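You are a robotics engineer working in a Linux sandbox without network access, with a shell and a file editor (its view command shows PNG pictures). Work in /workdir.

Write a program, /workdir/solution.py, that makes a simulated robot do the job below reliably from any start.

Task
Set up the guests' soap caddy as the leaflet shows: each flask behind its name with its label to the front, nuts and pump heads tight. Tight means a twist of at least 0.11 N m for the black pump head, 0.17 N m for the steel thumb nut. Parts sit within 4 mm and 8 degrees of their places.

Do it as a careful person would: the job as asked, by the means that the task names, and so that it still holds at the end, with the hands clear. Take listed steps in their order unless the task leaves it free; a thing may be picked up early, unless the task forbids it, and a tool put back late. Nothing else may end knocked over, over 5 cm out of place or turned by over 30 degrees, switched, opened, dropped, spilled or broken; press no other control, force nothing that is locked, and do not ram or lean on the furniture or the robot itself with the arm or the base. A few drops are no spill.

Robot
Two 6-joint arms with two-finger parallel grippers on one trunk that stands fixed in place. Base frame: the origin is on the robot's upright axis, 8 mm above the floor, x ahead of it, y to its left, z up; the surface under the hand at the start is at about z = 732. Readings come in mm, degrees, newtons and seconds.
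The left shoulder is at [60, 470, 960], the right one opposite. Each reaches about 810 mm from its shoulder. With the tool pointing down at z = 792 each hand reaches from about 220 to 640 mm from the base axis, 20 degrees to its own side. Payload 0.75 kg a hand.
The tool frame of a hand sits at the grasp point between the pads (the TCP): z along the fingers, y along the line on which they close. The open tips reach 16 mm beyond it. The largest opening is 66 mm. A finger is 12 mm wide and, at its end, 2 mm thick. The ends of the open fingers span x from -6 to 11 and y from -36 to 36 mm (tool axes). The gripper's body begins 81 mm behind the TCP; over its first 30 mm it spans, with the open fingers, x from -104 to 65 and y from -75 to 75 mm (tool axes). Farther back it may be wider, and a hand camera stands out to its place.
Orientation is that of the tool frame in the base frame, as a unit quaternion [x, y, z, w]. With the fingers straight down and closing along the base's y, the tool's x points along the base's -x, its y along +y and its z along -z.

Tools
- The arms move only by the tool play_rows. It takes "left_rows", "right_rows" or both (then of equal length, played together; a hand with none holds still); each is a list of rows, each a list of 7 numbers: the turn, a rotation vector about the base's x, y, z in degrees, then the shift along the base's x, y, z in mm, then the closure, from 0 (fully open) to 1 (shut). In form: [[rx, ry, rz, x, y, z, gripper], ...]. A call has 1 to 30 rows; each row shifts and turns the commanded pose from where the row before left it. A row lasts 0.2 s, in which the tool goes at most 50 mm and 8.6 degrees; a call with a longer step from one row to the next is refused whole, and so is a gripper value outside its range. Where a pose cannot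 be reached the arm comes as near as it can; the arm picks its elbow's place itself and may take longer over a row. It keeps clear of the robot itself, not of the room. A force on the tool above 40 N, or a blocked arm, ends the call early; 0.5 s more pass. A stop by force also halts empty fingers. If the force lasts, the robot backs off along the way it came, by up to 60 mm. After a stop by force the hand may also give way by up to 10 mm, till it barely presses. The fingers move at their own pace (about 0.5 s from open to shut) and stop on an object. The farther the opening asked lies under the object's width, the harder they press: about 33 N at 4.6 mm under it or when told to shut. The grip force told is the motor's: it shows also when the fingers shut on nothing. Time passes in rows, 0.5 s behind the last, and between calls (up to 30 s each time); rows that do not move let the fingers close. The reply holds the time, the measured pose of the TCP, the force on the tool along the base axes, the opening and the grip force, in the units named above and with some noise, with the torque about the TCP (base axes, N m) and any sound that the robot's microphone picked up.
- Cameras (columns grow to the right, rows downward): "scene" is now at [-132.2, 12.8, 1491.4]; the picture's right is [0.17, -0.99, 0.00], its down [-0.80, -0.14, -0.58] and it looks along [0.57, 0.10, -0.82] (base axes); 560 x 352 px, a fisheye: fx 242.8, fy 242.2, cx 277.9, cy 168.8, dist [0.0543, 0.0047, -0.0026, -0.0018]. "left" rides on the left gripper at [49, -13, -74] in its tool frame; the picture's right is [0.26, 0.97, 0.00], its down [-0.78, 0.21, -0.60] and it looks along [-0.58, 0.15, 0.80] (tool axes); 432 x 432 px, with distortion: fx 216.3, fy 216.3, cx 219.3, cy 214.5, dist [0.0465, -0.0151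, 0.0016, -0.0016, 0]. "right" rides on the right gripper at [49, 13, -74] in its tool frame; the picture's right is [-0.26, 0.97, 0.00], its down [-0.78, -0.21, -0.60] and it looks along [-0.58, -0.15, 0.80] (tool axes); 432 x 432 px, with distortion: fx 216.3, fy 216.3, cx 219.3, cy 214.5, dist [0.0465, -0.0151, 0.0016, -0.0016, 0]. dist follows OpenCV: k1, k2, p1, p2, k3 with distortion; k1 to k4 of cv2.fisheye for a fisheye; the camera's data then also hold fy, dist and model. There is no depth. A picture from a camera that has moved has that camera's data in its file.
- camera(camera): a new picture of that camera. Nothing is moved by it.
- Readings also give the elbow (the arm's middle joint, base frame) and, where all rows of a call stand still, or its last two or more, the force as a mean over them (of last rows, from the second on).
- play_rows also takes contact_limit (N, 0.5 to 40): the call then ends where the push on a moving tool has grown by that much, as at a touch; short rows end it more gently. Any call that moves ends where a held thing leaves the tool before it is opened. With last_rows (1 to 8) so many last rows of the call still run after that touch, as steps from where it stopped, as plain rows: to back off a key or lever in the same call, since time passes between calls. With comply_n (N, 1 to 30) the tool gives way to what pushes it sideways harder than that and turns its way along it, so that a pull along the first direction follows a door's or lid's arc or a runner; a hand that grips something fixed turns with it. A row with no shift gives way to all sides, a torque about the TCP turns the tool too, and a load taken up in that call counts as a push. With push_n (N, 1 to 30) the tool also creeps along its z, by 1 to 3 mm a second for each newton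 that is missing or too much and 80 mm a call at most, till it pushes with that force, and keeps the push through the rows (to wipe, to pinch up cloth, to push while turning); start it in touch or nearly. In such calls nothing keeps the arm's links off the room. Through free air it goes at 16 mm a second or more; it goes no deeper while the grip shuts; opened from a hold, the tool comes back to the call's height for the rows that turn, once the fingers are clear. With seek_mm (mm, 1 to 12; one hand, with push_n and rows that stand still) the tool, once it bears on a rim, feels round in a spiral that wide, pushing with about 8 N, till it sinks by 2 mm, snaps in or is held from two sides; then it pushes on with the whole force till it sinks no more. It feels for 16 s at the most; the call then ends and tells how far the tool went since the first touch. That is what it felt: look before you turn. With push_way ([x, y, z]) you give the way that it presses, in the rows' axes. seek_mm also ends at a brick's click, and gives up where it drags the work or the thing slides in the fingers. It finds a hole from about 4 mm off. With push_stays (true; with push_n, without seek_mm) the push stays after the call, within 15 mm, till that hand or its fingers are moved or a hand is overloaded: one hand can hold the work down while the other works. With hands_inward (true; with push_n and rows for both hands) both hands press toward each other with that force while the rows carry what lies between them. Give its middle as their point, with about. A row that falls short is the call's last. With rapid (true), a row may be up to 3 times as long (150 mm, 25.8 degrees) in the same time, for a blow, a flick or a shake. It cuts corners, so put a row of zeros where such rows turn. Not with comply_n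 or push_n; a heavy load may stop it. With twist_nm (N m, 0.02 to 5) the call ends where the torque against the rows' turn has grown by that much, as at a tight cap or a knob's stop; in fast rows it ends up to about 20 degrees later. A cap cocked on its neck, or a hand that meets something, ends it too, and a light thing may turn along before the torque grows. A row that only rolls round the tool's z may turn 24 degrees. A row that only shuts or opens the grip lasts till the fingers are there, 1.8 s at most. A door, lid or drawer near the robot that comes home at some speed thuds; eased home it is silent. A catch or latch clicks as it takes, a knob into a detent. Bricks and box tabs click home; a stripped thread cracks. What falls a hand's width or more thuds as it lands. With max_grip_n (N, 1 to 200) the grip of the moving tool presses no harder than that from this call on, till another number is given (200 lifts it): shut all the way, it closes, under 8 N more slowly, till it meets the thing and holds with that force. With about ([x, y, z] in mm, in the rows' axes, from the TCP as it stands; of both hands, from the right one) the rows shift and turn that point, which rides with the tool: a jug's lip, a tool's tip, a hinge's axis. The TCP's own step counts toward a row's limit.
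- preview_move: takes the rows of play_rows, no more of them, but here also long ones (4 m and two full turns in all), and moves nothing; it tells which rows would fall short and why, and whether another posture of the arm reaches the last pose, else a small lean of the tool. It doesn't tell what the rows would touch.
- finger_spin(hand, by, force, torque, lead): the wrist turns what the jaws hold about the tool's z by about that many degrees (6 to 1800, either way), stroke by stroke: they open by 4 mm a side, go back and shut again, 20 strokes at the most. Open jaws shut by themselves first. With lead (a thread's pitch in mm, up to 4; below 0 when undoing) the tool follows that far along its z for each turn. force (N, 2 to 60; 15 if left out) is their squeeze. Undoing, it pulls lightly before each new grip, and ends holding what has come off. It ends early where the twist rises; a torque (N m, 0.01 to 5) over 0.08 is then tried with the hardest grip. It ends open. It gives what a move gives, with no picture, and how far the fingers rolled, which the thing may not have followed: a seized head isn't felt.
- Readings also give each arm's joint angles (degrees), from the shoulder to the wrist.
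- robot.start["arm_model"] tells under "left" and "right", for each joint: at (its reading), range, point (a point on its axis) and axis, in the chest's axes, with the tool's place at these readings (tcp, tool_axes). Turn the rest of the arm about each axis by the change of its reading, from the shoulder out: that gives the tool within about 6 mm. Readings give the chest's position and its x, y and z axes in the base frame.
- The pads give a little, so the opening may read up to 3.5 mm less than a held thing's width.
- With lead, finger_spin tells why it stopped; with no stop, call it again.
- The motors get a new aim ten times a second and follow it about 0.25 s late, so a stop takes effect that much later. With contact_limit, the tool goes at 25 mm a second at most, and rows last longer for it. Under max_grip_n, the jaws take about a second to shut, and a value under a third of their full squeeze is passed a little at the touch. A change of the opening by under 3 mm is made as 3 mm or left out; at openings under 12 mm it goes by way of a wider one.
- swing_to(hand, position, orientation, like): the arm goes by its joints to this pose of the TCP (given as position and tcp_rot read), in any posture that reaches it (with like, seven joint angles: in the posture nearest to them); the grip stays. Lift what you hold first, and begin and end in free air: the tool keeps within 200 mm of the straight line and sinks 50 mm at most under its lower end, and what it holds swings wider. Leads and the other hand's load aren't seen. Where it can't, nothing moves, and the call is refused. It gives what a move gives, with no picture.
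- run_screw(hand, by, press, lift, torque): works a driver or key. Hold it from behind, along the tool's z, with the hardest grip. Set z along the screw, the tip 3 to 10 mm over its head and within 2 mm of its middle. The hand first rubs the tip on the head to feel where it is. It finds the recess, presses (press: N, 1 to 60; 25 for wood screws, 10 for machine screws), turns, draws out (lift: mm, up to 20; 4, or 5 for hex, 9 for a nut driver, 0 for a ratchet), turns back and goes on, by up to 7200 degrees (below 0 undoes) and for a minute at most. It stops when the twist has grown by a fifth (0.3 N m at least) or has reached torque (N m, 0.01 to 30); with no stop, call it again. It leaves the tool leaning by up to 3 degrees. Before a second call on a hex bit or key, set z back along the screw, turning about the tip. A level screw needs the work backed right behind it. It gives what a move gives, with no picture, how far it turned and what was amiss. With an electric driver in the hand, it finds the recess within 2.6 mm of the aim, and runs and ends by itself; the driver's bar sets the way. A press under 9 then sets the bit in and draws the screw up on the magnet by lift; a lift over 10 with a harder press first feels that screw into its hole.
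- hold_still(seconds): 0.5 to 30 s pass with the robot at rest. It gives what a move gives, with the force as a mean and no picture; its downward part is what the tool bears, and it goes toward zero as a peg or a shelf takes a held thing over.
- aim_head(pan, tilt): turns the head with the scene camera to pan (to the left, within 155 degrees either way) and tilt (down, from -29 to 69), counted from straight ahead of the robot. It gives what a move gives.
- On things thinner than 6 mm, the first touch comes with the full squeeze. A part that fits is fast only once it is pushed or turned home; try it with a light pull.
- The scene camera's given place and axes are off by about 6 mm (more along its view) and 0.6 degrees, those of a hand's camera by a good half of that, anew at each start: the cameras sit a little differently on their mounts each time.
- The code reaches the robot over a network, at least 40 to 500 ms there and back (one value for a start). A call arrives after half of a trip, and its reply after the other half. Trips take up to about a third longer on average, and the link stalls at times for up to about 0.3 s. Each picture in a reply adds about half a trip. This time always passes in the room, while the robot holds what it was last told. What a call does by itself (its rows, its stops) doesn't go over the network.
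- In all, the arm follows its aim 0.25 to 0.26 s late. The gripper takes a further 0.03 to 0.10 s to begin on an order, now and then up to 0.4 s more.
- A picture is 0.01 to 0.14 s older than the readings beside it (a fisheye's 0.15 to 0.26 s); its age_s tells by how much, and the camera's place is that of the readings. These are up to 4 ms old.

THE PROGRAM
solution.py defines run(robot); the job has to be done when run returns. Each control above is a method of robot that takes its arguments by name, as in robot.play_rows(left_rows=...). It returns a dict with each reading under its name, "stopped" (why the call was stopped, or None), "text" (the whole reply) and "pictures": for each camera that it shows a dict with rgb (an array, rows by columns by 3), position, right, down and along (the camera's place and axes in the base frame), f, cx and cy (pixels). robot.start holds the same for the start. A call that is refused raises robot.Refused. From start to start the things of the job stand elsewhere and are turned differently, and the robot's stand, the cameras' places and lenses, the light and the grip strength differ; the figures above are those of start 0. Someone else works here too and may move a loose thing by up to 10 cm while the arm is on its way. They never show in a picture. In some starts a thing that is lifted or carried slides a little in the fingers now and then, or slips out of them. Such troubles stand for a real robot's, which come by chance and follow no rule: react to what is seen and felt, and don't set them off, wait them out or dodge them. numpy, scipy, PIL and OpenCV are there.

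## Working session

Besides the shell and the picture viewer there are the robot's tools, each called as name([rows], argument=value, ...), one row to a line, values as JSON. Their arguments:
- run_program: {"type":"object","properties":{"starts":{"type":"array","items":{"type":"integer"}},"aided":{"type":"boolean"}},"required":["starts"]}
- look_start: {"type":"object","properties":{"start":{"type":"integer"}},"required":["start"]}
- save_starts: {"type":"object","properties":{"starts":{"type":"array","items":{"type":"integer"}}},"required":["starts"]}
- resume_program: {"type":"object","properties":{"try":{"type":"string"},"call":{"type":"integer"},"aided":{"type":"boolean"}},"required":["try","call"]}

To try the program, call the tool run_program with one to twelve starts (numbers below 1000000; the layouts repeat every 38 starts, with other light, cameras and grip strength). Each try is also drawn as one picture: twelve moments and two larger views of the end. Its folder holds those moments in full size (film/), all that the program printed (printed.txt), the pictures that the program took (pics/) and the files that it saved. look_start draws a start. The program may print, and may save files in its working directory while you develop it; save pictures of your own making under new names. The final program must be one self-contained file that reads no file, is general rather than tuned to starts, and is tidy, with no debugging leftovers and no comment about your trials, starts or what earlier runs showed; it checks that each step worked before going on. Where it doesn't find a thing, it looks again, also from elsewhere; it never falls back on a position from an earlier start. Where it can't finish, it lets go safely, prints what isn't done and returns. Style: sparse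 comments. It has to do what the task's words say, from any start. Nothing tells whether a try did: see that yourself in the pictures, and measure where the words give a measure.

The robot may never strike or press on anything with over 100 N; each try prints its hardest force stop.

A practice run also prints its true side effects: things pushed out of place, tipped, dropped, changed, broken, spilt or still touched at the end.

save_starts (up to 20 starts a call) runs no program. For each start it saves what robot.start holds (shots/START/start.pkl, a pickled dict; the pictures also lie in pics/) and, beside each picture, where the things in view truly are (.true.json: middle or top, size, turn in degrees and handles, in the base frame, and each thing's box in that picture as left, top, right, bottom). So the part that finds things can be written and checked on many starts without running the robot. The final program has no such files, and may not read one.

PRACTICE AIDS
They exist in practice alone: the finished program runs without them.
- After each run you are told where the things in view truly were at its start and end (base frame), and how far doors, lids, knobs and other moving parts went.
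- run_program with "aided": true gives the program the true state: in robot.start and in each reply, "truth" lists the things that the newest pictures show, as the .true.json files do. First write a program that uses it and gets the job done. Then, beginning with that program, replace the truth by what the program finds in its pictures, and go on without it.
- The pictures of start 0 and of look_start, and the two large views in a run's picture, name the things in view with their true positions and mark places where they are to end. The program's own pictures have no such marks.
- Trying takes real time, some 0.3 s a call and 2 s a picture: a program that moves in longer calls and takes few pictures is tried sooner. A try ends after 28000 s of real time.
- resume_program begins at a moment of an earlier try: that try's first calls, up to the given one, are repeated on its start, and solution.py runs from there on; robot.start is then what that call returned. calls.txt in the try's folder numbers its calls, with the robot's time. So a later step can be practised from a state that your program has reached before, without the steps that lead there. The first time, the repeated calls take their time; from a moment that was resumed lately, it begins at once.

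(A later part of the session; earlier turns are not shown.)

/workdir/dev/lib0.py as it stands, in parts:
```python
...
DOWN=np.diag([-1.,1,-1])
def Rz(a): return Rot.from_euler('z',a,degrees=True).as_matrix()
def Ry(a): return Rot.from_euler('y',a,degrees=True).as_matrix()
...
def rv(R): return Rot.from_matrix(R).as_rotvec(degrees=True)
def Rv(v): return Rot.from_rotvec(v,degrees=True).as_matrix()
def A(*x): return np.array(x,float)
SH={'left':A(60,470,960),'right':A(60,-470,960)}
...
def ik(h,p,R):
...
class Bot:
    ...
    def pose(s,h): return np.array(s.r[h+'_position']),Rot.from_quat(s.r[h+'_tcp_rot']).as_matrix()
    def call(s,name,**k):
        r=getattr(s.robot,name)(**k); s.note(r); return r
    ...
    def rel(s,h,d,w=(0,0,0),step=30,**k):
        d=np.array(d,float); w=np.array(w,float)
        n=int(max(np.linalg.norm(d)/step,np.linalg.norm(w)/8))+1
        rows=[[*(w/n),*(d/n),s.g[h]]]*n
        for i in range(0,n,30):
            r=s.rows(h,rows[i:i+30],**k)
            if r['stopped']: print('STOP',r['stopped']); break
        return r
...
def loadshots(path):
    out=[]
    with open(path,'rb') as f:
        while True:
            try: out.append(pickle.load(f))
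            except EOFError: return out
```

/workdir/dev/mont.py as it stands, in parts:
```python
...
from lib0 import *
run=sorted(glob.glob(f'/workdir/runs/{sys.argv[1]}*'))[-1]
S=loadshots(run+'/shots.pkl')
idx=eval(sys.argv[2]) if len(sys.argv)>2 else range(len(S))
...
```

View /workdir/pics/m.png

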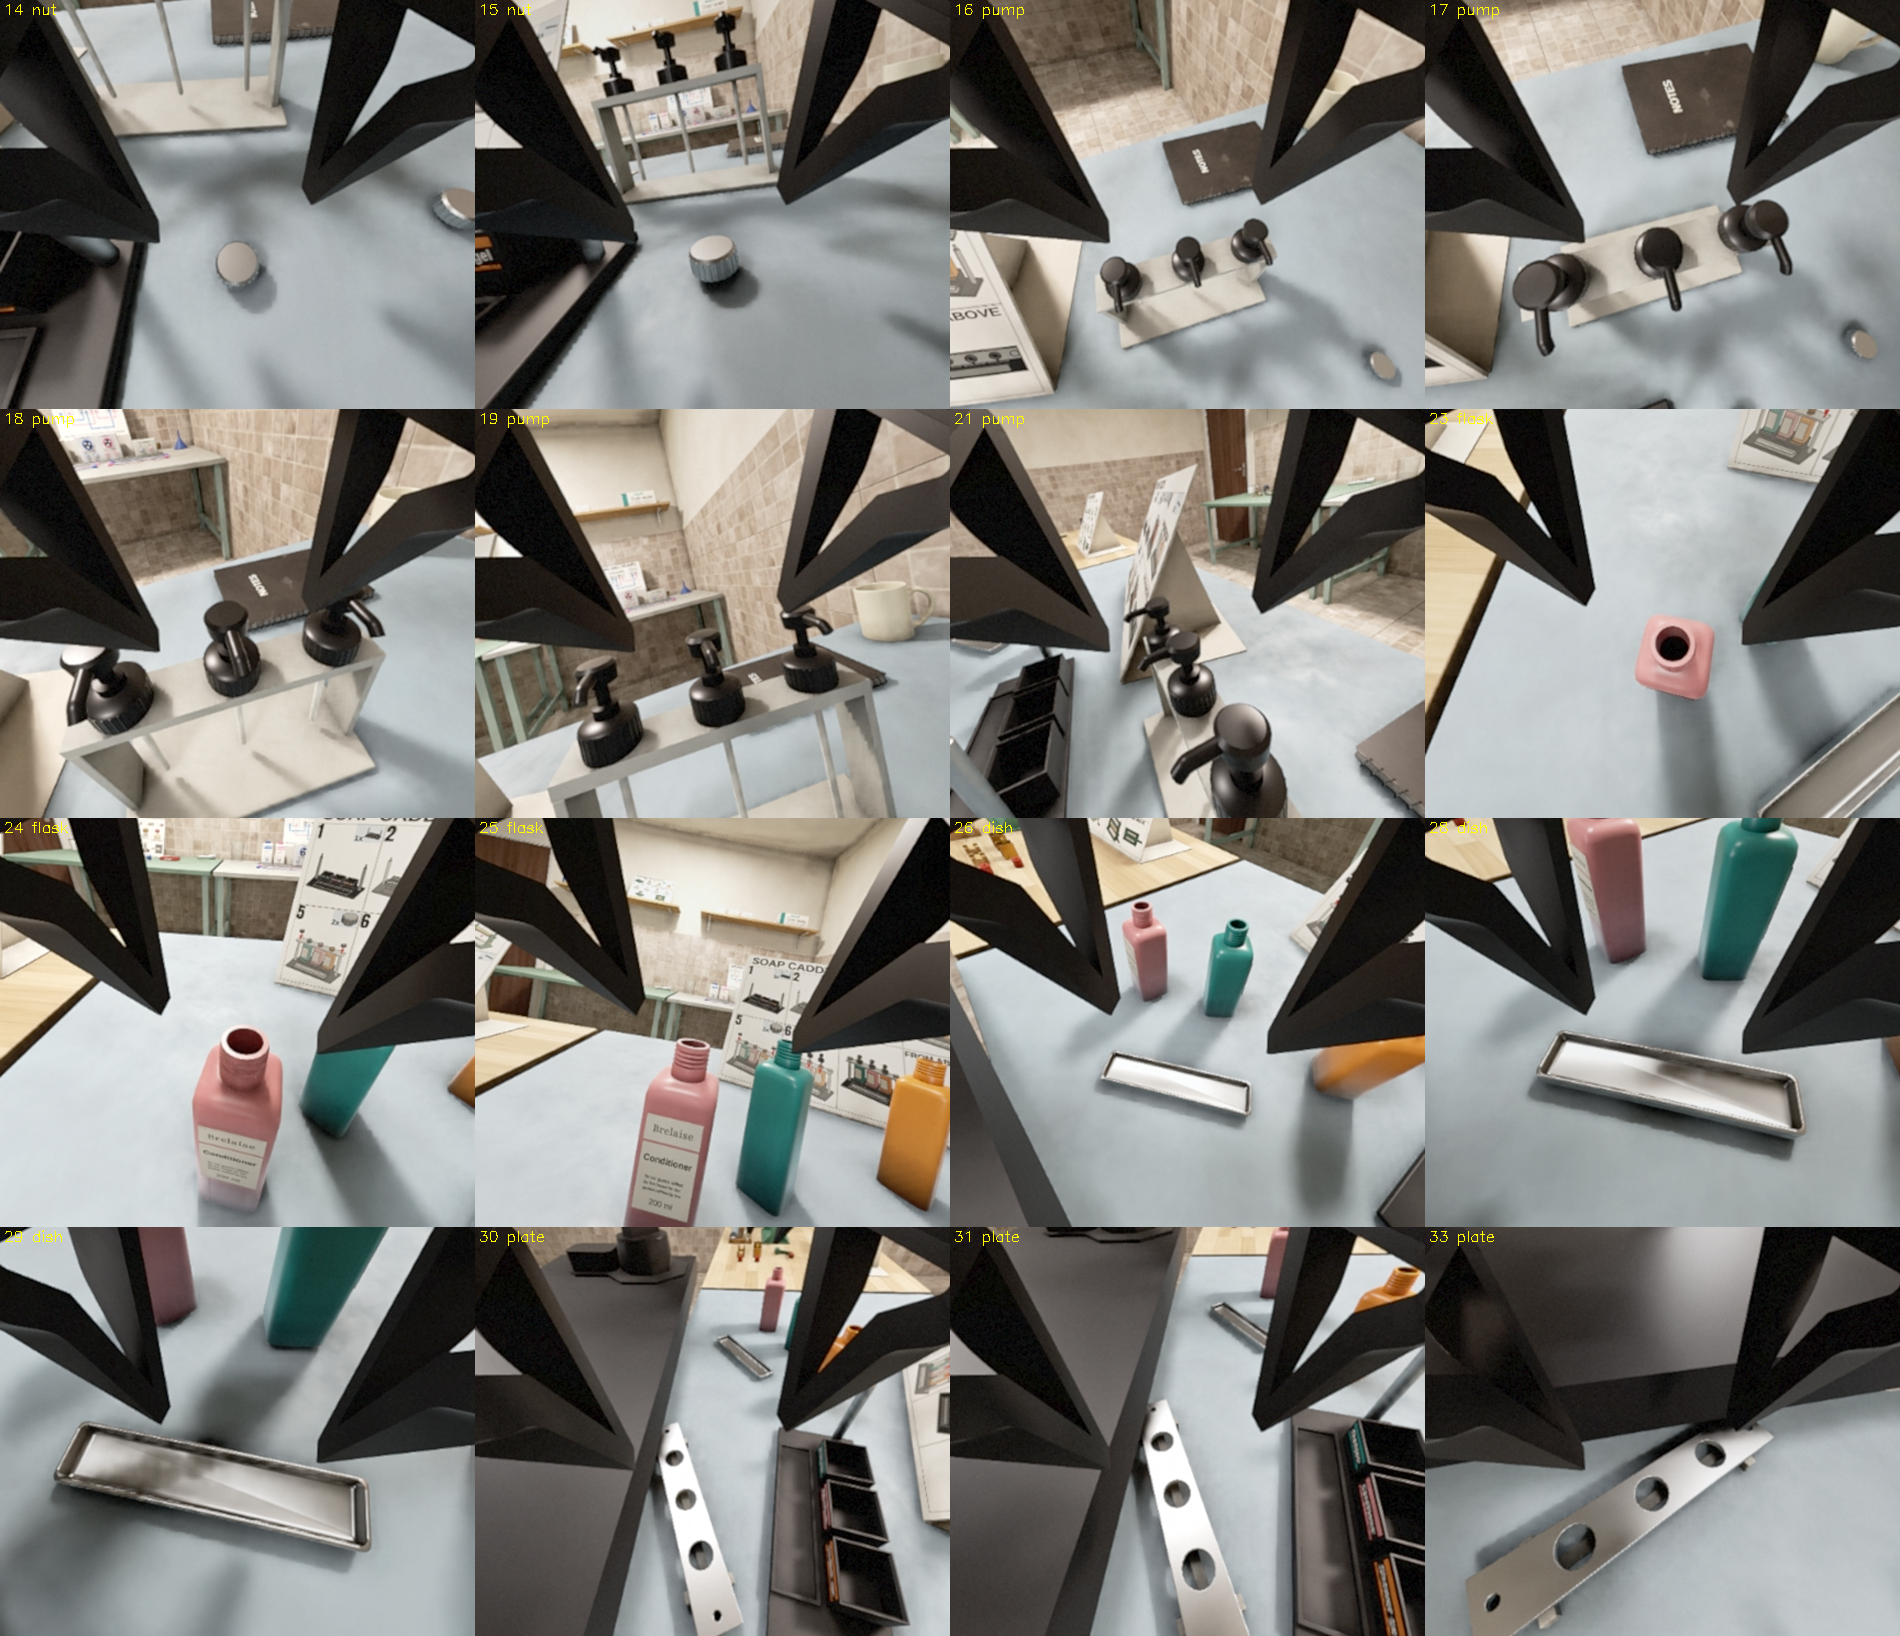

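```bash
cd /workdir && cat > solution.py <<'E'
import sys; sys.path.insert(0,'/workdir/dev')
from lib0 import *
def run(robot):
    b=Bot(robot); log=[]
    rng=np.random.default_rng(0)
    for h in ['right','left']:
        sg=1 if h=='left' else -1
        cp,cR=b.pose(h)
        def go(p,R):
            nonlocal cp,cR
            b.rel(h,p-cp,rv(R@cR.T)); cp,cR=p,R
            log.append((h,cp,cR,{k:v for k,v in b.r.items() if k!='pictures'}))
        go(A(400,sg*150,980),DOWN)
        for i in range(2): go(cp,cR)
        b.call('hold_still',seconds=5); go(cp,cR)
        if h=='right':
          for ax in range(3):
            for d in [3]*7+[-3]*7:
                go(cp+np.eye(3)[ax]*d,cR)
        for k in range(4):
            c=A(rng.uniform(300,480),sg*rng.uniform(130,330),rng.uniform(960,1000)); R=Rz(rng.uniform(-30,30))@Ry(-rng.uniform(0,25))@DOWN
            go(c,R)
            for i in range(7):
                go(c+rng.normal(size=3)*8,Rv(rng.normal(size=3)*1.5)@R)
        go(A(300,sg*400,1050),DOWN)
    pickle.dump(log,open('log.pkl','wb'))
E
```

```text
(no output)
```

run_program(starts=[0,5,18])

```text
start 0: the program ran to its end; ended at 113 s after 118 calls; force stops 0; side effects: none; picture: runs/006_start0/film.png
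truly, at the start (base frame, mm): black bottle caddy middle [545.0, -6.0, 805.0], turned 71.0 degrees; steel drip dish middle [381.0, 387.0, 739.0], turned 140.0 degrees; teal shampoo flask middle [495.0, 306.0, 803.0], turned 75.0 degrees; pink conditioner flask middle [522.0, 392.0, 803.0], turned 15.0 degrees; orange shower gel flask middle [496.0, 178.0, 803.0], turned -94.0 degrees; silver lock plate middle [365.0, 10.0, 749.0], turned -116.0 degrees; steel thumb nut middle [313.0, -194.0, 740.0], turned -121.0 degrees; steel thumb nut middle [336.0, -274.0, 740.0], turned -95.0 degrees; black pump head middle [503.0, -253.0, 821.0], turned -114.0 degrees; black pump head middle [478.0, -309.0, 821.0], turned -114.0 degrees; black pump head middle [453.0, -366.0, 821.0], turned -114.0 degrees; grey drying stand middle [484.0, -312.0, 789.0], turned -114.0 degrees; grey plate rest middle [365.0, 10.0, 739.0], turned -116.0 degrees
truly, at the end (base frame, mm): black bottle caddy middle [545.0, -6.0, 805.0], turned 71.0 degrees; steel drip dish middle [381.0, 387.0, 739.0], turned 140.0 degrees; teal shampoo flask middle [495.0, 306.0, 803.0], turned 75.0 degrees; pink conditioner flask middle [522.0, 392.0, 803.0], turned 15.0 degrees; orange shower gel flask middle [496.0, 178.0, 803.0], turned -94.0 degrees; silver lock plate middle [365.0, 10.0, 749.0], turned -116.0 degrees; steel thumb nut middle [313.0, -194.0, 740.0], turned -121.0 degrees; steel thumb nut middle [336.0, -274.0, 740.0], turned -95.0 degrees; black pump head middle [503.0, -253.0, 821.0], turned -114.0 degrees; black pump head middle [478.0, -309.0, 821.0], turned -114.0 degrees; black pump head middle [453.0, -366.0, 821.0], turned -114.0 degrees; grey drying stand middle [484.0, -312.0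, 789.0], turned -114.0 degrees

start 5: the program ran to its end; ended at 128 s after 118 calls; force stops 0; side effects: none; picture: runs/006_start5/film.png
truly, at the start (base frame, mm): black bottle caddy middle [434.0, -70.0, 806.0], turned -116.0 degrees; steel drip dish middle [372.0, 385.0, 740.0], turned -102.0 degrees; teal shampoo flask middle [586.0, 91.0, 804.0], turned -116.0 degrees; pink conditioner flask middle [573.0, 184.0, 804.0], turned 165.0 degrees; orange shower gel flask middle [414.0, 123.0, 804.0], turned 163.0 degrees; silver lock plate middle [229.0, -47.0, 750.0], turned -80.0 degrees; steel thumb nut middle [319.0, -289.0, 740.0], turned 86.0 degrees; black pump head middle [410.0, -307.0, 822.0], turned -76.0 degrees; black pump head middle [425.0, -368.0, 822.0], turned -76.0 degrees; black pump head middle [440.0, -428.0, 822.0], turned -76.0 degrees; grey drying stand middle [432.0, -366.0, 790.0], turned -76.0 degrees; grey plate rest middle [229.0, -47.0, 740.0], turned -80.0 degrees
truly, at the end (base frame, mm): black bottle caddy middle [434.0, -70.0, 806.0], turned -116.0 degrees; steel drip dish middle [372.0, 385.0, 740.0], turned -102.0 degrees; teal shampoo flask middle [586.0, 91.0, 804.0], turned -116.0 degrees; pink conditioner flask middle [573.0, 184.0, 804.0], turned 165.0 degrees; orange shower gel flask middle [414.0, 123.0, 804.0], turned 163.0 degrees; silver lock plate middle [229.0, -47.0, 750.0], turned -80.0 degrees; steel thumb nut middle [319.0, -289.0, 740.0], turned 86.0 degrees; black pump head middle [410.0, -307.0, 822.0], turned -76.0 degrees; black pump head middle [425.0, -368.0, 822.0], turned -76.0 degrees; black pump head middle [440.0, -428.0, 822.0], turned -76.0 degrees; grey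 drying stand middle [432.0, -366.0, 790.0], turned -76.0 degrees

start 18: the program ran to its end; ended at 130 s after 118 calls; force stops 0; side effects: none; picture: runs/006_start18/film.png
truly, at the start (base frame, mm): black bottle caddy middle [509.0, 11.0, 803.0], turned -81.0 degrees; steel drip dish middle [476.0, 426.0, 737.0], turned -103.0 degrees; teal shampoo flask middle [534.0, 330.0, 801.0], turned -128.0 degrees; pink conditioner flask middle [560.0, 439.0, 801.0], turned 145.0 degrees; orange shower gel flask middle [584.0, 181.0, 801.0], turned -97.0 degrees; silver lock plate middle [324.0, -25.0, 747.0], turned -122.0 degrees; steel thumb nut middle [461.0, -225.0, 738.0], turned -151.0 degrees; steel thumb nut middle [303.0, -229.0, 738.0], turned -91.0 degrees; black pump head middle [635.0, -236.0, 819.0], turned -106.0 degrees; black pump head middle [617.0, -295.0, 819.0], turned -106.0 degrees; black pump head middle [600.0, -355.0, 819.0], turned -106.0 degrees; grey plate rest middle [324.0, -25.0, 737.0], turned -122.0 degrees; grey drying stand middle [624.0, -297.0, 787.0], turned -106.0 degrees
truly, at the end (base frame, mm): black bottle caddy middle [509.0, 11.0, 803.0], turned -81.0 degrees; steel drip dish middle [476.0, 426.0, 737.0], turned -103.0 degrees; teal shampoo flask middle [534.0, 330.0, 801.0], turned -128.0 degrees; pink conditioner flask middle [560.0, 439.0, 801.0], turned 145.0 degrees; orange shower gel flask middle [584.0, 181.0, 801.0], turned -97.0 degrees; silver lock plate middle [324.0, -25.0, 747.0], turned -122.0 degrees; steel thumb nut middle [303.0, -229.0, 738.0], turned -91.0 degrees; black pump head middle [635.0, -236.0, 819.0], turned -106.0 degrees; black pump head middle [617.0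, -295.0, 819.0], turned -106.0 degrees; black pump head middle [600.0, -355.0, 819.0], turned -106.0 degrees; grey drying stand middle [624.0, -297.0, 787.0], turned -106.0 degrees
```

```bash
cd /workdir && cat >> dev/lib0.py <<'E'
def fk(h,q,jac=False):
    sg=1 if h=='right' else -1
    R1=Rz(sg*q[0]); R2=R1@Ry(q[1]+11.3); e=SH[h]+R2[:,2]*305.9
    R3=R1@Ry(q[1]+q[3]); w=e+R3[:,2]*300
    R4=R3@Rz(sg*q[4]); R5=R4@Ry(q[5]); R=R5@Rz(sg*q[6]); p=w+R[:,2]*199.7
    if not jac: return p,R
    ax=[sg*A(0,0,1),R1[:,1],R1[:,1],sg*R3[:,2],R4[:,1],sg*R[:,2]]; o=[SH[h],SH[h],e,w,w,w]
    return np.array([np.r_[np.cross(a,p-b),a] for a,b in zip(ax,o)]).T
def scatter(panels,fn,nc=3,W=420,H=300):
    import cv2
    ims=[]
    for title,series in panels:
        im=np.full((H,W,3),255,np.uint8); X=np.concatenate([s[0] for s in series]); Y=np.concatenate([s[1] for s in series])
        x0,x1,y0,y1=X.min(),X.max()+1e-9,Y.min(),Y.max()+1e-9
        f=lambda x,y:(int(10+(x-x0)/(x1-x0)*(W-20)),int(H-10-(y-y0)/(y1-y0)*(H-40)))
        cv2.line(im,f(x0,0),f(x1,0),(200,200,200)); cv2.line(im,f(0,y0),f(0,y1),(200,200,200))
        for s,c in zip(series,[(255,0,0),(0,0,255),(0,150,0),(0,150,200),(200,0,200),(0,0,0)]*3):
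            for x,y in zip(s[0],s[1]): cv2.circle(im,f(x,y),2,c,-1)
        cv2.putText(im,f'{title} x[{x0:.2f},{x1:.2f}] y[{y0:.2f},{y1:.2f}]',(3,14),0,.45,(0,0,0),1); cv2.rectangle(im,(0,0),(W-1,H-1),(0,0,0)); ims.append(im)
    while len(ims)%nc: ims.append(ims[0]*0)
    cv2.imwrite(fn,np.vstack([np.hstack(ims[i:i+nc]) for i in range(0,len(ims),nc)]))
E
cat > dev/fr.py <<'E'
import sys; sys.path.insert(0,'/workdir/dev')
from lib0 import *
J6=[0,1,3,4,5,6]
P=[[f'q{j} cmd-q vs dq',[]] for j in J6]+[[f'q{j} tau vs cmd-q',[]] for j in J6]
for s in (0,5,18):
    L=pickle.load(open(f'runs/006_start{s}/log.pkl','rb'))
    for hh in('right','left'):
        Q=[];C=[];T=[]
        for i,(h,cp,cR,r) in enumerate(L):
            if h!=hh: continue
            p=np.array(r[h+'_position']);R=Rot.from_quat(r[h+'_tcp_rot']).as_matrix()
            q=ik(h,p,R); qc=ik(h,cp,cR)
            J=fk(h,q,True); tau=J.T@np.r_[np.array(r[h+'_wrist_force'])/1000,r[h+'_torque']]
            if s==0 and i<46 and (i<4 or i>30): print(cp,p-cp,(qc-q)[J6],(q-r[h+'_joint angles'])[J6],tau)
            Q.append(q[J6]);C.append(qc[J6]);T.append(tau)
        Q=np.array(Q);C=np.array(C);T=np.array(T)
        for j in range(6):
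            P[j][1].append((np.clip(np.diff(Q[:,j]),-3,3),(C-Q)[1:,j])); P[6+j][1].append(((C-Q)[:,j],T[:,j]))
scatter(P,'pics/m.png')
E
python3 dev/fr.py
```

```text
[ 400. -150.  980.] [ 2.  -1.7 -0.7] [ 0.25 -0.31  0.35  0.17 -0.36  0.34] [ 0.02 -0.06 -0.03 -0.07  0.11  0.02] [-0.7   0.47  2.57 -0.22  1.74  0.01]
[ 400. -150.  980.] [ 2.5 -1.2 -1.2] [ 0.24 -0.47  0.51  0.17 -0.36  0.34] [ 0.02  0.    0.01 -0.07  0.1   0.03] [-0.23  0.77  2.83 -0.11  1.81 -0.03]
[ 400. -150.  980.] [ 2.5 -1.2 -1.2] [ 0.24 -0.47  0.51  0.17 -0.36  0.34] [ 0.02  0.    0.01 -0.07  0.1   0.03] [-0.03  1.06  3.    0.05  1.8   0.  ]
[ 400. -150.  980.] [ 2.5 -1.2 -1.2] [ 0.24 -0.47  0.51  0.17 -0.36  0.34] [ 0.02  0.    0.01 -0.07  0.1   0.03] [-0.21  1.27  3.27 -0.08  1.9  -0.03]
[ 400. -150.  980.] [  0.7   0.1 -12.2] [-0.   -1.57  0.12  0.13 -0.08 -0.13] [-0.03 -0.1   0.1   0.07  0.03  0.1 ] [ 0.08 -0.34 -3.17 -0.02 -2.26  0.  ]
[ 400. -150.  983.] [  0.3  -0.2 -15.3] [-0.01 -1.66 -0.34  0.13  0.3  -0.14] [-0.02 -0.08  0.1   0.07 -0.02  0.11] [ 0.36  0.86 -0.39  0.11 -0.86  0.02]
[ 400. -150.  986.] [ -0.5  -1.4 -17.7] [-0.01 -1.59 -0.92  0.22  0.57 -0.15] [-0.03 -0.11  0.2  -0.02 -0.15  0.12] [ 0.03  2.    1.03 -0.04 -0.31  0.01]
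[ 400. -150.  989.] [ -0.9  -1.5 -17.9] [-0.04 -1.61 -0.93  0.22  0.44 -0.18] [ 0.   -0.15  0.13 -0.02 -0.08  0.14] [-0.4   1.94  1.32 -0.19 -0.05  0.  ]
[ 400. -150.  992.] [ -0.6  -1.3 -18.1] [-0.03 -1.66 -0.88  0.22  0.44 -0.17] [-0.01 -0.05  0.09 -0.02 -0.04  0.13] [-0.21  1.6   0.95 -0.11 -0.18  0.04]
[ 400. -150.  995.] [ -0.1  -1.3 -17.4] [ 0.01 -1.7  -0.69  0.22  0.29 -0.12] [-0.05 -0.07  0.11 -0.02 -0.04  0.09] [ 0.06  1.8   1.28 -0.06  0.   -0.01]
[ 400. -150.  998.] [ -0.1  -1.  -17.7] [-0.01 -1.72 -0.71  0.22  0.33 -0.15] [ 0.08 -0.09  0.12 -0.02 -0.03  0.11] [ 0.11  1.75  1.16  0.01 -0.08 -0.02]
[ 400. -150. 1001.] [ -0.5  -1.7 -18.4] [ 0.01 -1.54 -1.13  0.22  0.57 -0.12] [ 0.05 -0.1   0.21 -0.02 -0.11  0.08] [0.91 1.82 1.52 0.35 0.18 0.05]
[ 400. -150.  998.] [ -0.4  -1.6 -15.2] [ 0.01 -1.53 -0.53  0.22 -0.04 -0.12] [ 0.05 -0.08  0.13 -0.02 -0.06  0.08] [ 0.05  1.26  0.24 -0.05 -0.34 -0.01]
[ 400. -150.  995.] [  0.9  -0.2 -12.2] [ 0.   -1.53  0.06  0.21 -0.14 -0.13] [-0.04 -0.03  0.05 -0.01 -0.01  0.09] [ 0.03  0.01 -1.82 -0.02 -1.42 -0.01]
[ 400. -150.  992.] [  1.5   0.5 -11.6] [-0.   -1.49  0.11  0.2   0.09 -0.14] [-0.03 -0.03 -0.   -0.    0.02  0.1 ] [-0.   -0.43 -2.62 -0.03 -1.81 -0.05]
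[ 400. -150.  989.] [  1.2   0.1 -11. ] [ 0.01 -1.39  0.06  0.2   0.03 -0.13] [-0.04 -0.07  0.14 -0.   -0.07  0.09] [-0.21 -0.92 -3.13 -0.12 -1.97  0.01]
[ 400. -150.  986.] [ 1.5  0.6 -9. ] [-0.01 -1.35  0.39  0.2  -0.17 -0.15] [-0.02 -0.05  0.09  0.   -0.01  0.11] [-0.05 -0.52 -2.55 -0.09 -1.69 -0.01]
[ 400. -150.  983.] [ 1.7  0.7 -8.3] [-0.   -1.27  0.4   0.19 -0.1  -0.14] [-0.03 -0.07  0.06  0.01 -0.02  0.1 ] [ 0.12 -0.77 -2.46  0.03 -1.5   0.04]
[ 400. -150.  980.] [ 1.3  0.5 -8.9] [-0.02 -1.21  0.19  0.19  0.06 -0.16] [-0.02 -0.06  0.14  0.01 -0.11  0.12] [ 0.24 -0.32 -2.5   0.08 -1.76 -0.  ]
```

View /workdir/pics/m.png

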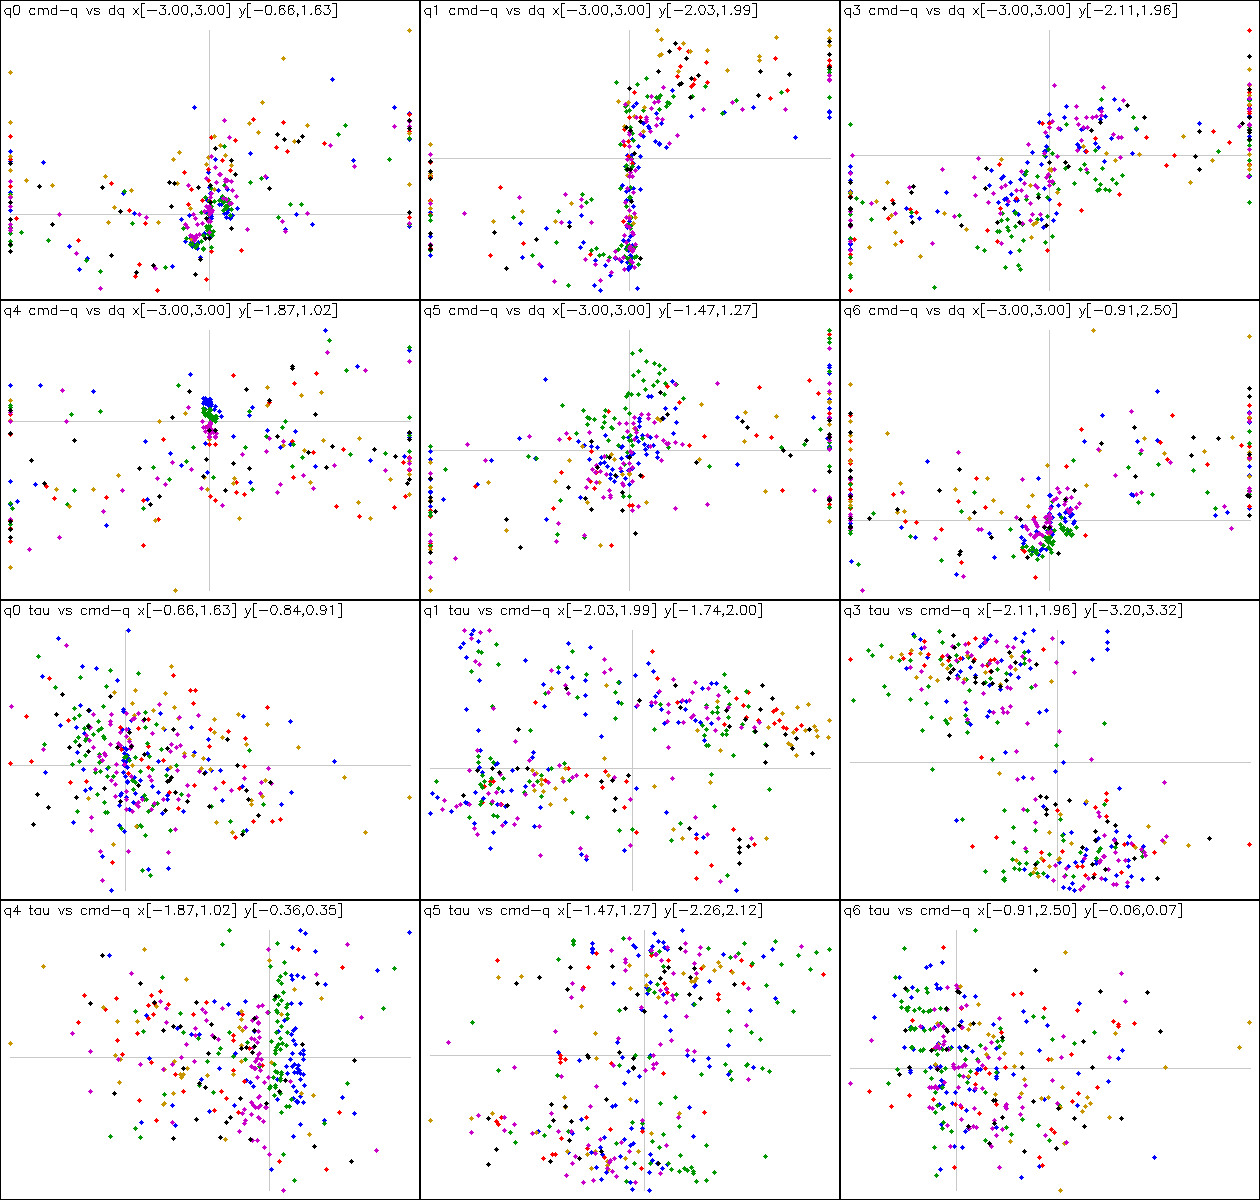

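```bash
cd /workdir && python3 - <<'E'
import sys; sys.path.insert(0,'/workdir/dev')
from lib0 import *
J6=[0,1,3,4,5,6]
L=pickle.load(open(f'runs/006_start5/log.pkl','rb'))
for i,(h,cp,cR,r) in enumerate(L[:46]):
    p=np.array(r[h+'_position']);R=Rot.from_quat(r[h+'_tcp_rot']).as_matrix()
    q=ik(h,p,R); qc=ik(h,cp,cR)
    J=fk(h,q,True); tau=J[:3,:3].T@np.array(r[h+'_wrist_force'])/1000
    print(cp-[400,-150,980],p-[400,-150,980],(qc-q)[J6],r[h+'_wrist_force'],tau)
E
```

```text
[0. 0. 0.] [-2.3 -4.2  5. ] [ 0.18  0.95 -0.52  0.01 -0.59 -0.05] [-5.1, -5.5, -1.2] [-0.25  0.37  2.1 ]
[0. 0. 0.] [-1.6 -3.2  4.3] [ 0.12  0.74 -0.34  0.08 -0.49 -0.12] [-5.8, -6.8, -0.8] [-0.46  0.16  2.31]
[0. 0. 0.] [-1.6 -3.2  4.3] [ 0.12  0.74 -0.34  0.08 -0.49 -0.12] [-6.9, -5.5, -1.3] [0.32 0.39 2.44]
[0. 0. 0.] [-1.6 -3.2  4.3] [ 0.12  0.74 -0.34  0.08 -0.49 -0.12] [-6.5, -5.4, -2.0] [0.23 0.72 2.56]
[3. 0. 0.] [-0.1 -2.   2.6] [-0.12  0.76 -0.7   0.08 -0.14 -0.35] [-6.0, -6.5, -0.7] [-0.3   0.13  2.27]
[6. 0. 0.] [ 2.  -1.1  3.2] [-0.23  0.97 -0.91 -0.01  0.1  -0.35] [-6.7, -5.7, -2.0] [0.19 0.73 2.64]
[9. 0. 0.] [ 5.7 -0.7  2.8] [-0.24  0.98 -1.01  0.07  0.44 -0.47] [-7.7, -6.3, -2.8] [0.28 1.09 3.13]
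[12.  0.  0.] [ 9.2 -0.5  1.7] [-0.21  0.85 -1.03  0.06  0.58 -0.45] [-7.2, -5.7, -2.5] [0.31 0.98 2.86]
[15.  0.  0.] [11.6 -0.4  1.7] [-0.26  0.94 -1.17  0.06  0.64 -0.39] [-7.6, -5.9, -3.3] [0.35 1.36 3.19]
[18.  0.  0.] [14.7  0.   1. ] [-0.29  0.86 -1.19  0.06  0.74 -0.41] [-6.7, -5.5, -2.6] [0.19 1.06 2.75]
[21.  0.  0.] [17.7 -0.3  1.5] [-0.26  0.92 -1.2   0.06  0.68 -0.38] [-8.6, -6.0, -3.7] [0.6  1.55 3.47]
[18.  0.  0.] [17.5 -0.8  0.5] [ 0.    0.39 -0.54  0.07  0.39 -0.12] [1.9, 1.8, 2.7] [ 0.04 -1.24 -1.4 ]
[15.  0.  0.] [15.1 -0.8 -2.2] [ 0.04 -0.13 -0.22  0.09  0.11 -0.08] [3.9, 3.3, 2.5] [-0.07 -1.1  -1.92]
[12.  0.  0.] [11.8 -1.  -7.3] [ 0.06 -0.6  -0.45  0.04  0.24 -0.18] [5.3, 4.5, 1.9] [-0.11 -0.81 -2.19]
[9. 0. 0.] [  8.9  -1.  -11.3] [ 0.06 -1.08 -0.46  0.06  0.24 -0.18] [6.9, 6.4, 1.3] [ 0.03 -0.53 -2.63]
[6. 0. 0.] [  6.4  -1.1 -14.7] [ 0.07 -1.54 -0.39  0.15  0.24 -0.18] [8.6, 6.7, 0.4] [-0.42 -0.13 -2.75]
[3. 0. 0.] [  3.2  -1.3 -14.5] [ 0.11 -1.42 -0.55  0.06  0.36 -0.13] [8.8, 7.5, 1.0] [-0.23 -0.4  -3.11]
[0. 0. 0.] [  0.2  -1.4 -14.9] [ 0.09 -1.48 -0.55  0.13  0.33 -0.16] [8.0, 7.4, 1.0] [-0.03 -0.41 -2.97]
[0. 3. 0.] [ -1.4   0.1 -14.9] [ 0.09 -1.02 -1.27  0.13  0.59 -0.05] [2.2, 0.8, -1.1] [-0.43  0.52 -0.21]
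[0. 6. 0.] [ -1.4   2.7 -12.6] [ 0.16 -0.6  -1.49  0.03  0.79  0.04] [-1.3, -2.0, -4.0] [-0.26  1.85  1.73]
[0. 9. 0.] [-1.7  5.7 -9.8] [ 0.14 -0.11 -1.72  0.01  1.02 -0.09] [-3.5, -3.2, -2.5] [0.06 1.13 1.88]
[ 0. 12.  0.] [-2.1  8.3 -6.8] [ 0.11  0.28 -1.76  0.09  0.91 -0.13] [-3.8, -4.2, -2.6] [-0.17  1.15  2.11]
[ 0. 15.  0.] [-1.7 12.4 -1.1] [ 0.05  0.81 -1.5   0.08  0.93 -0.19] [-5.9, -6.4, -2.5] [-0.2   1.02  2.76]
[ 0. 18.  0.] [-1.8 14.3  0.2] [ 0.13  1.15 -1.79  0.08  1.05 -0.11] [-6.3, -7.2, -3.2] [-0.33  1.33  3.16]
[ 0. 21.  0.] [-1.2 18.   0.5] [ 0.12  0.96 -1.45  0.08  0.89 -0.12] [-7.0, -7.7, -3.1] [-0.24  1.27  3.3 ]
[ 0. 18.  0.] [-1.2 18.1  0.6] [-0.14  0.49 -0.67  0.08  0.58 -0.38] [-1.7, -1.8, 1.4] [-0.04 -0.72  0.14]
[ 0. 15.  0.] [-1.  17.2  0.2] [-0.31  0.01  0.03  0.08  0.21 -0.43] [2.6, 2.7, 2.1] [ 0.04 -0.93 -1.48]
[ 0. 12.  0.] [-1.1 13.6 -3.4] [-0.27 -0.45  0.06  0.08 -0.02 -0.5 ] [4.6, 4.6, 2.0] [ 0.02 -0.84 -2.1 ]
[0. 9. 0.] [-0.4 10.  -9.2] [-0.12 -0.91 -0.32  0.01  0.42 -0.36] [5.4, 6.5, 1.4] [ 0.43 -0.57 -2.41]
[0. 6. 0.] [ -1.2   7.7 -12.2] [-0.29 -1.39 -0.14  0.1   0.16 -0.42] [6.6, 7.4, 1.9] [ 0.34 -0.82 -2.93]
[0. 3. 0.] [ -1.3   4.  -14.5] [-0.21 -1.53 -0.39  0.03  0.29 -0.33] [7.2, 7.8, 1.0] [ 0.31 -0.41 -2.87]
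[0. 0. 0.] [ -1.8   1.2 -15. ] [-0.28 -1.5  -0.54  0.04  0.42 -0.4 ] [8.8, 7.5, 1.1] [-0.29 -0.46 -3.15]
[0. 0. 3.] [ -1.9   0.9 -13.4] [-0.29 -1.4  -0.96  0.12  0.83 -0.42] [5.0, 6.0, -2.1] [ 0.42  1.03 -1.28]
[0. 0. 6.] [ -2.4  -0.8 -12. ] [-0.19 -1.34 -1.37  0.13  0.85 -0.32] [-0.1, 0.6, -3.6] [0.23 1.68 0.96]
[0. 0. 9.] [-2.5 -0.7 -8.7] [-0.17 -1.36 -1.28  0.05  0.7  -0.29] [-0.2, -0.3, -4.3] [-0.04  1.99  1.33]
[ 0.  0. 12.] [-1.8 -0.3 -6.2] [-0.15 -1.51 -1.14  0.05  0.71 -0.27] [-0.3, -0.2, -4.0] [0.03 1.86 1.25]
[ 0.  0. 15.] [-1.4  0.1 -3.4] [-0.18 -1.55 -1.12  0.13  0.8  -0.31] [-0.2, 0.2, -4.0] [0.13 1.86 1.17]
[ 0.  0. 18.] [-1.3  0.1  0.4] [-0.14 -1.58 -0.92  0.05  0.55 -0.26] [-0.8, 0.1, -3.8] [0.29 1.76 1.23]
[ 0.  0. 21.] [-1.   0.2  3.1] [-0.12 -1.62 -0.91  0.05  0.58 -0.24] [-0.2, 0.5, -3.4] [0.23 1.59 0.95]
[ 0.  0. 18.] [-0.9  0.3  3.1] [-0.16 -1.55 -0.44  0.13  0.13 -0.28] [5.0, 5.5, 0.3] [ 0.26  0.03 -1.78]
[ 0.  0. 15.] [0.2 1.1 2.1] [-0.1  -1.63  0.08  0.04 -0.07 -0.22] [7.4, 7.0, 2.4] [ 0.01 -0.9  -3.03]
[ 0.  0. 12.] [-0.2  0.9 -1.4] [-0.15 -1.51 -0.21  0.12  0.18 -0.28] [7.6, 7.3, 1.8] [ 0.04 -0.65 -2.98]
[0. 0. 9.] [-0.3  0.9 -4.9] [-0.16 -1.53 -0.28  0.12  0.27 -0.29] [7.1, 7.6, 1.8] [ 0.3  -0.68 -2.98]
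[0. 0. 6.] [-1.   0.2 -8.3] [-0.12 -1.41 -0.54  0.04  0.33 -0.24] [8.2, 7.1, 1.7] [-0.22 -0.67 -3.09]
[0. 0. 3.] [ -0.7   0.3 -10.2] [-0.1  -1.34 -0.44  0.04  0.32 -0.22] [7.9, 6.6, 1.2] [-0.29 -0.46 -2.83]
[0. 0. 0.] [ -0.6   0.4 -12.1] [-0.1  -1.36 -0.2   0.04  0.1  -0.22] [6.4, 5.9, 2.0] [-0.05 -0.86 -2.7 ]
```

```bash
cd /workdir && cat > dev/zoom.py <<'E'
import sys,cv2,numpy as np,glob
sys.path.insert(0,'/workdir/dev')
from lib0 import *
def crop(rgb,x0,y0,w,h,sc,gam=0.55,grid=20):
    im=rgb[::-1,::-1,::-1][y0:y0+h,x0:x0+w]
    im=(255*(im/255.)**gam).astype(np.uint8)
    im=cv2.resize(im,None,fx=sc,fy=sc,interpolation=cv2.INTER_CUBIC)
    for x in range(-(-x0//grid)*grid,x0+w,grid):
        X=int((x-x0+.5)*sc); cv2.putText(im,str(x),(X-10,10),0,.35,(0,0,255),1)
        for y in range(-(-y0//grid)*grid,y0+h,grid):
            Y=int((y-y0+.5)*sc); cv2.circle(im,(X,Y),1,(0,0,255),-1); cv2.putText(im,str(y),(0,Y+4),0,.35,(0,0,255),1)
    return im
if __name__=='__main__':
    run=sorted(glob.glob(f'/workdir/runs/{sys.argv[1]}*'))[-1]
    S=loadshots(run+'/shots.pkl')
    w,h,sc,nc=eval(sys.argv[3])
    ims=[crop(S[i]['pic']['rgb'],x,y,w,h,sc) for i,x,y in eval(sys.argv[2])]
    while len(ims)%nc: ims.append(ims[0]*0)
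    cv2.imwrite('/workdir/pics/m.png',np.vstack([np.hstack(ims[i:i+nc]) for i in range(0,len(ims),nc)]))
E
python3 dev/zoom.py 005 "[(2,50,220),(6,30,220),(5,20,220),(11,30,220)]" "(380,200,2.6,2)"
```

```text
(no output)
```

View /workdir/pics/m.png

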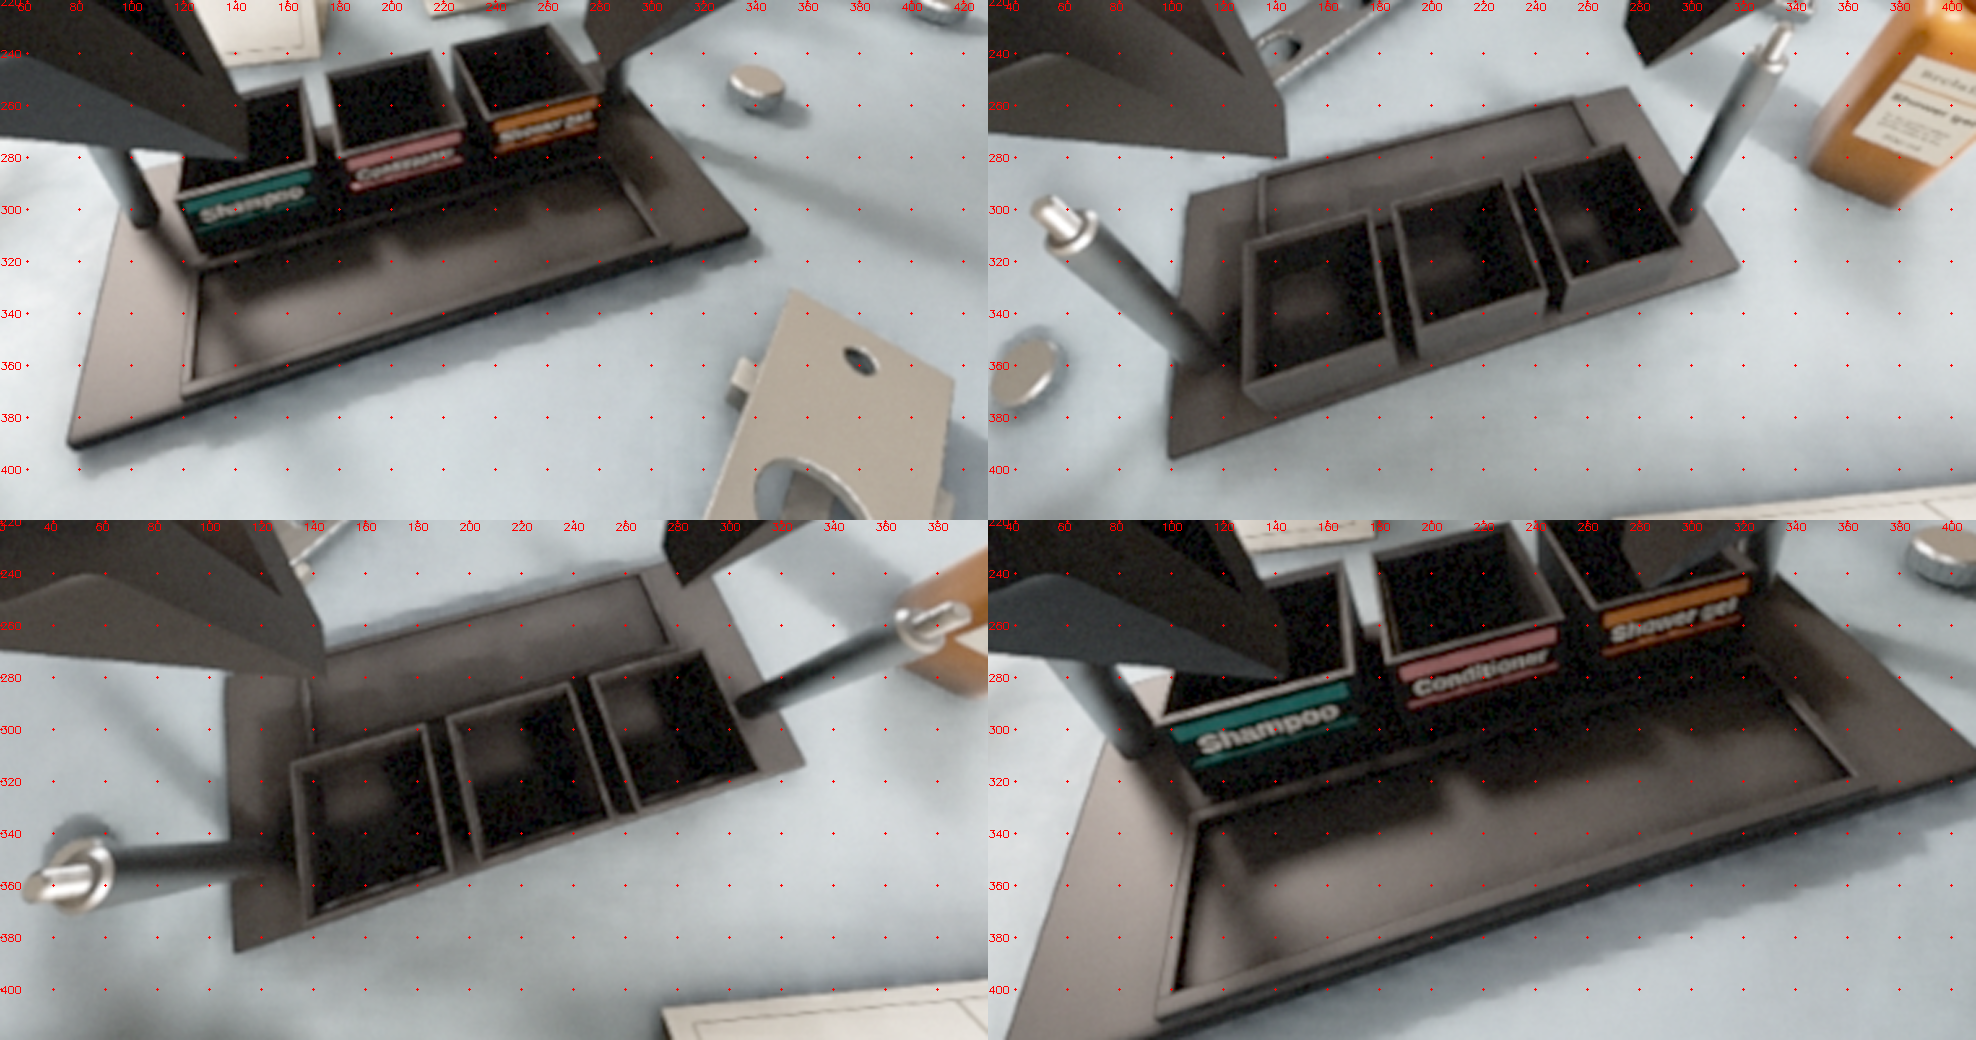

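```bash
cd /workdir && cat > dev/ba0.py <<'E'
import sys; sys.path.insert(0,'/workdir/dev')
from lib0 import *
import cv2
from scipy.optimize import least_squares
S=loadshots('runs/005_start1/shots.pkl')
def px(v,X,Y):
    ox,oy,x0={2:(0,0,50),6:(988,0,30),5:(0,520,20)}[v]
    return 431-(x0+(X-ox)/2.6-.5),431-(220+(Y-oy)/2.6-.5)
def obs(g):
    zb,sp,py,ho,zp,postx,zpost,rx,ry,rz=g
    P=lambda i,a,b:(i*sp+a*ho,py+b*ho,zp)
    return [(2,(-126,-55,zb),68,440),(2,(126,-55,zb),748,227),(2,P(-1,-1,-1),176,198),(2,P(-1,1,-1),316,167),(2,P(-1,1,1),303,78),(2,P(0,-1,-1),336,161),(2,P(0,1,-1),466,128),(2,P(0,-1,1),326,73),(2,P(0,1,1),432,50),(2,P(1,-1,-1),483,123),(2,P(1,1,-1),602,93),(2,P(1,-1,1),452,46),(2,P(1,1,1),553,23),(2,(-rx,ry,rz),181,398),(2,(rx,ry,rz),671,245),(2,(-126,-55,0),74,450),
    (6,(126,55,zb),1170,459),(6,(-126,55,zb),1740,267),(6,(-126,-55,zb),1628,86),(6,(126,-55,zb),1189,194),(6,P(1,1,1),1244,386),(6,P(1,-1,1),1398,340),(6,P(1,1,-1),1243,245),(6,P(1,-1,-1),1374,210),(6,P(-1,-1,1),1685,248),(6,P(-1,-1,-1),1625,143),(6,(postx,py,146),1047,211),(6,(postx,py,zpost),1070,231),(6,(-postx,py,146),1782,30),(6,(-postx,py,zpost),1770,57),
    (5,(126,55,zb),234,953),(5,(-126,55,zb),806,764),(5,(postx,py,146),37,888),(5,(postx,py,zpost),77,877),(5,(-postx,py,146),958,613),(5,(-postx,py,zpost),920,629),(5,P(1,1,1),304,921),(5,P(1,1,-1),291,763),(5,P(-1,-1,1),760,772),(5,P(-1,-1,-1),703,648)]
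V=[2,6,5]
def res(x):
    o=[]
    for v,X,a,b in obs(x[:10]):
        p=S[v]['pic']; d=x[10+6*V.index(v):][:6]
        R=Rv(d[:3])@np.array([p['right'],p['down'],p['along']]).T
        Xc=R.T@(Rz(-101)@X+A(388,-113,730)-p['position']-d[3:])
        uv=cv2.projectPoints(Xc[None],np.zeros(3),np.zeros(3),np.array([[p['f'],0,p['cx']],[0,p['fy'],p['cy']],[0,0,1]]),p['dist'])[0].ravel()
        o+=list(uv-px(v,a,b))
    return np.array(o)
r=least_squares(res,np.r_[6,62,24,27,40,110,128,90,-53,10,np.zeros(18)])
print(r.x[:10],r.x[10:].reshape(3,6),r.fun.std())
E
python3 dev/ba0.py
```

```text
[  8.56  62.29  24.25  26.49  44.4  112.5  132.4   88.7  -57.21  16.72] [[ 0.7   0.76 -0.98 -3.52  1.63  8.13]
 [ 0.59  0.13 -0.95 -1.43 -2.82  8.9 ]
 [ 0.59  0.54 -1.04 -1.6  -1.12  7.39]] 0.6743061132698969
```

```bash
cd /workdir && python3 - <<'E'
import cv2,numpy as np
ims=[cv2.resize(cv2.imread(f'shots/{s}/pics/000_{"left" if s%2 else "right"}.png')[::-1,::-1][132:],None,fx=.75,fy=.75,interpolation=cv2.INTER_AREA) for s in range(36)]
cv2.imwrite('pics/m.png',np.vstack([np.hstack(ims[i:i+6]) for i in range(0,36,6)]))
E
```

```text
(no output)
```

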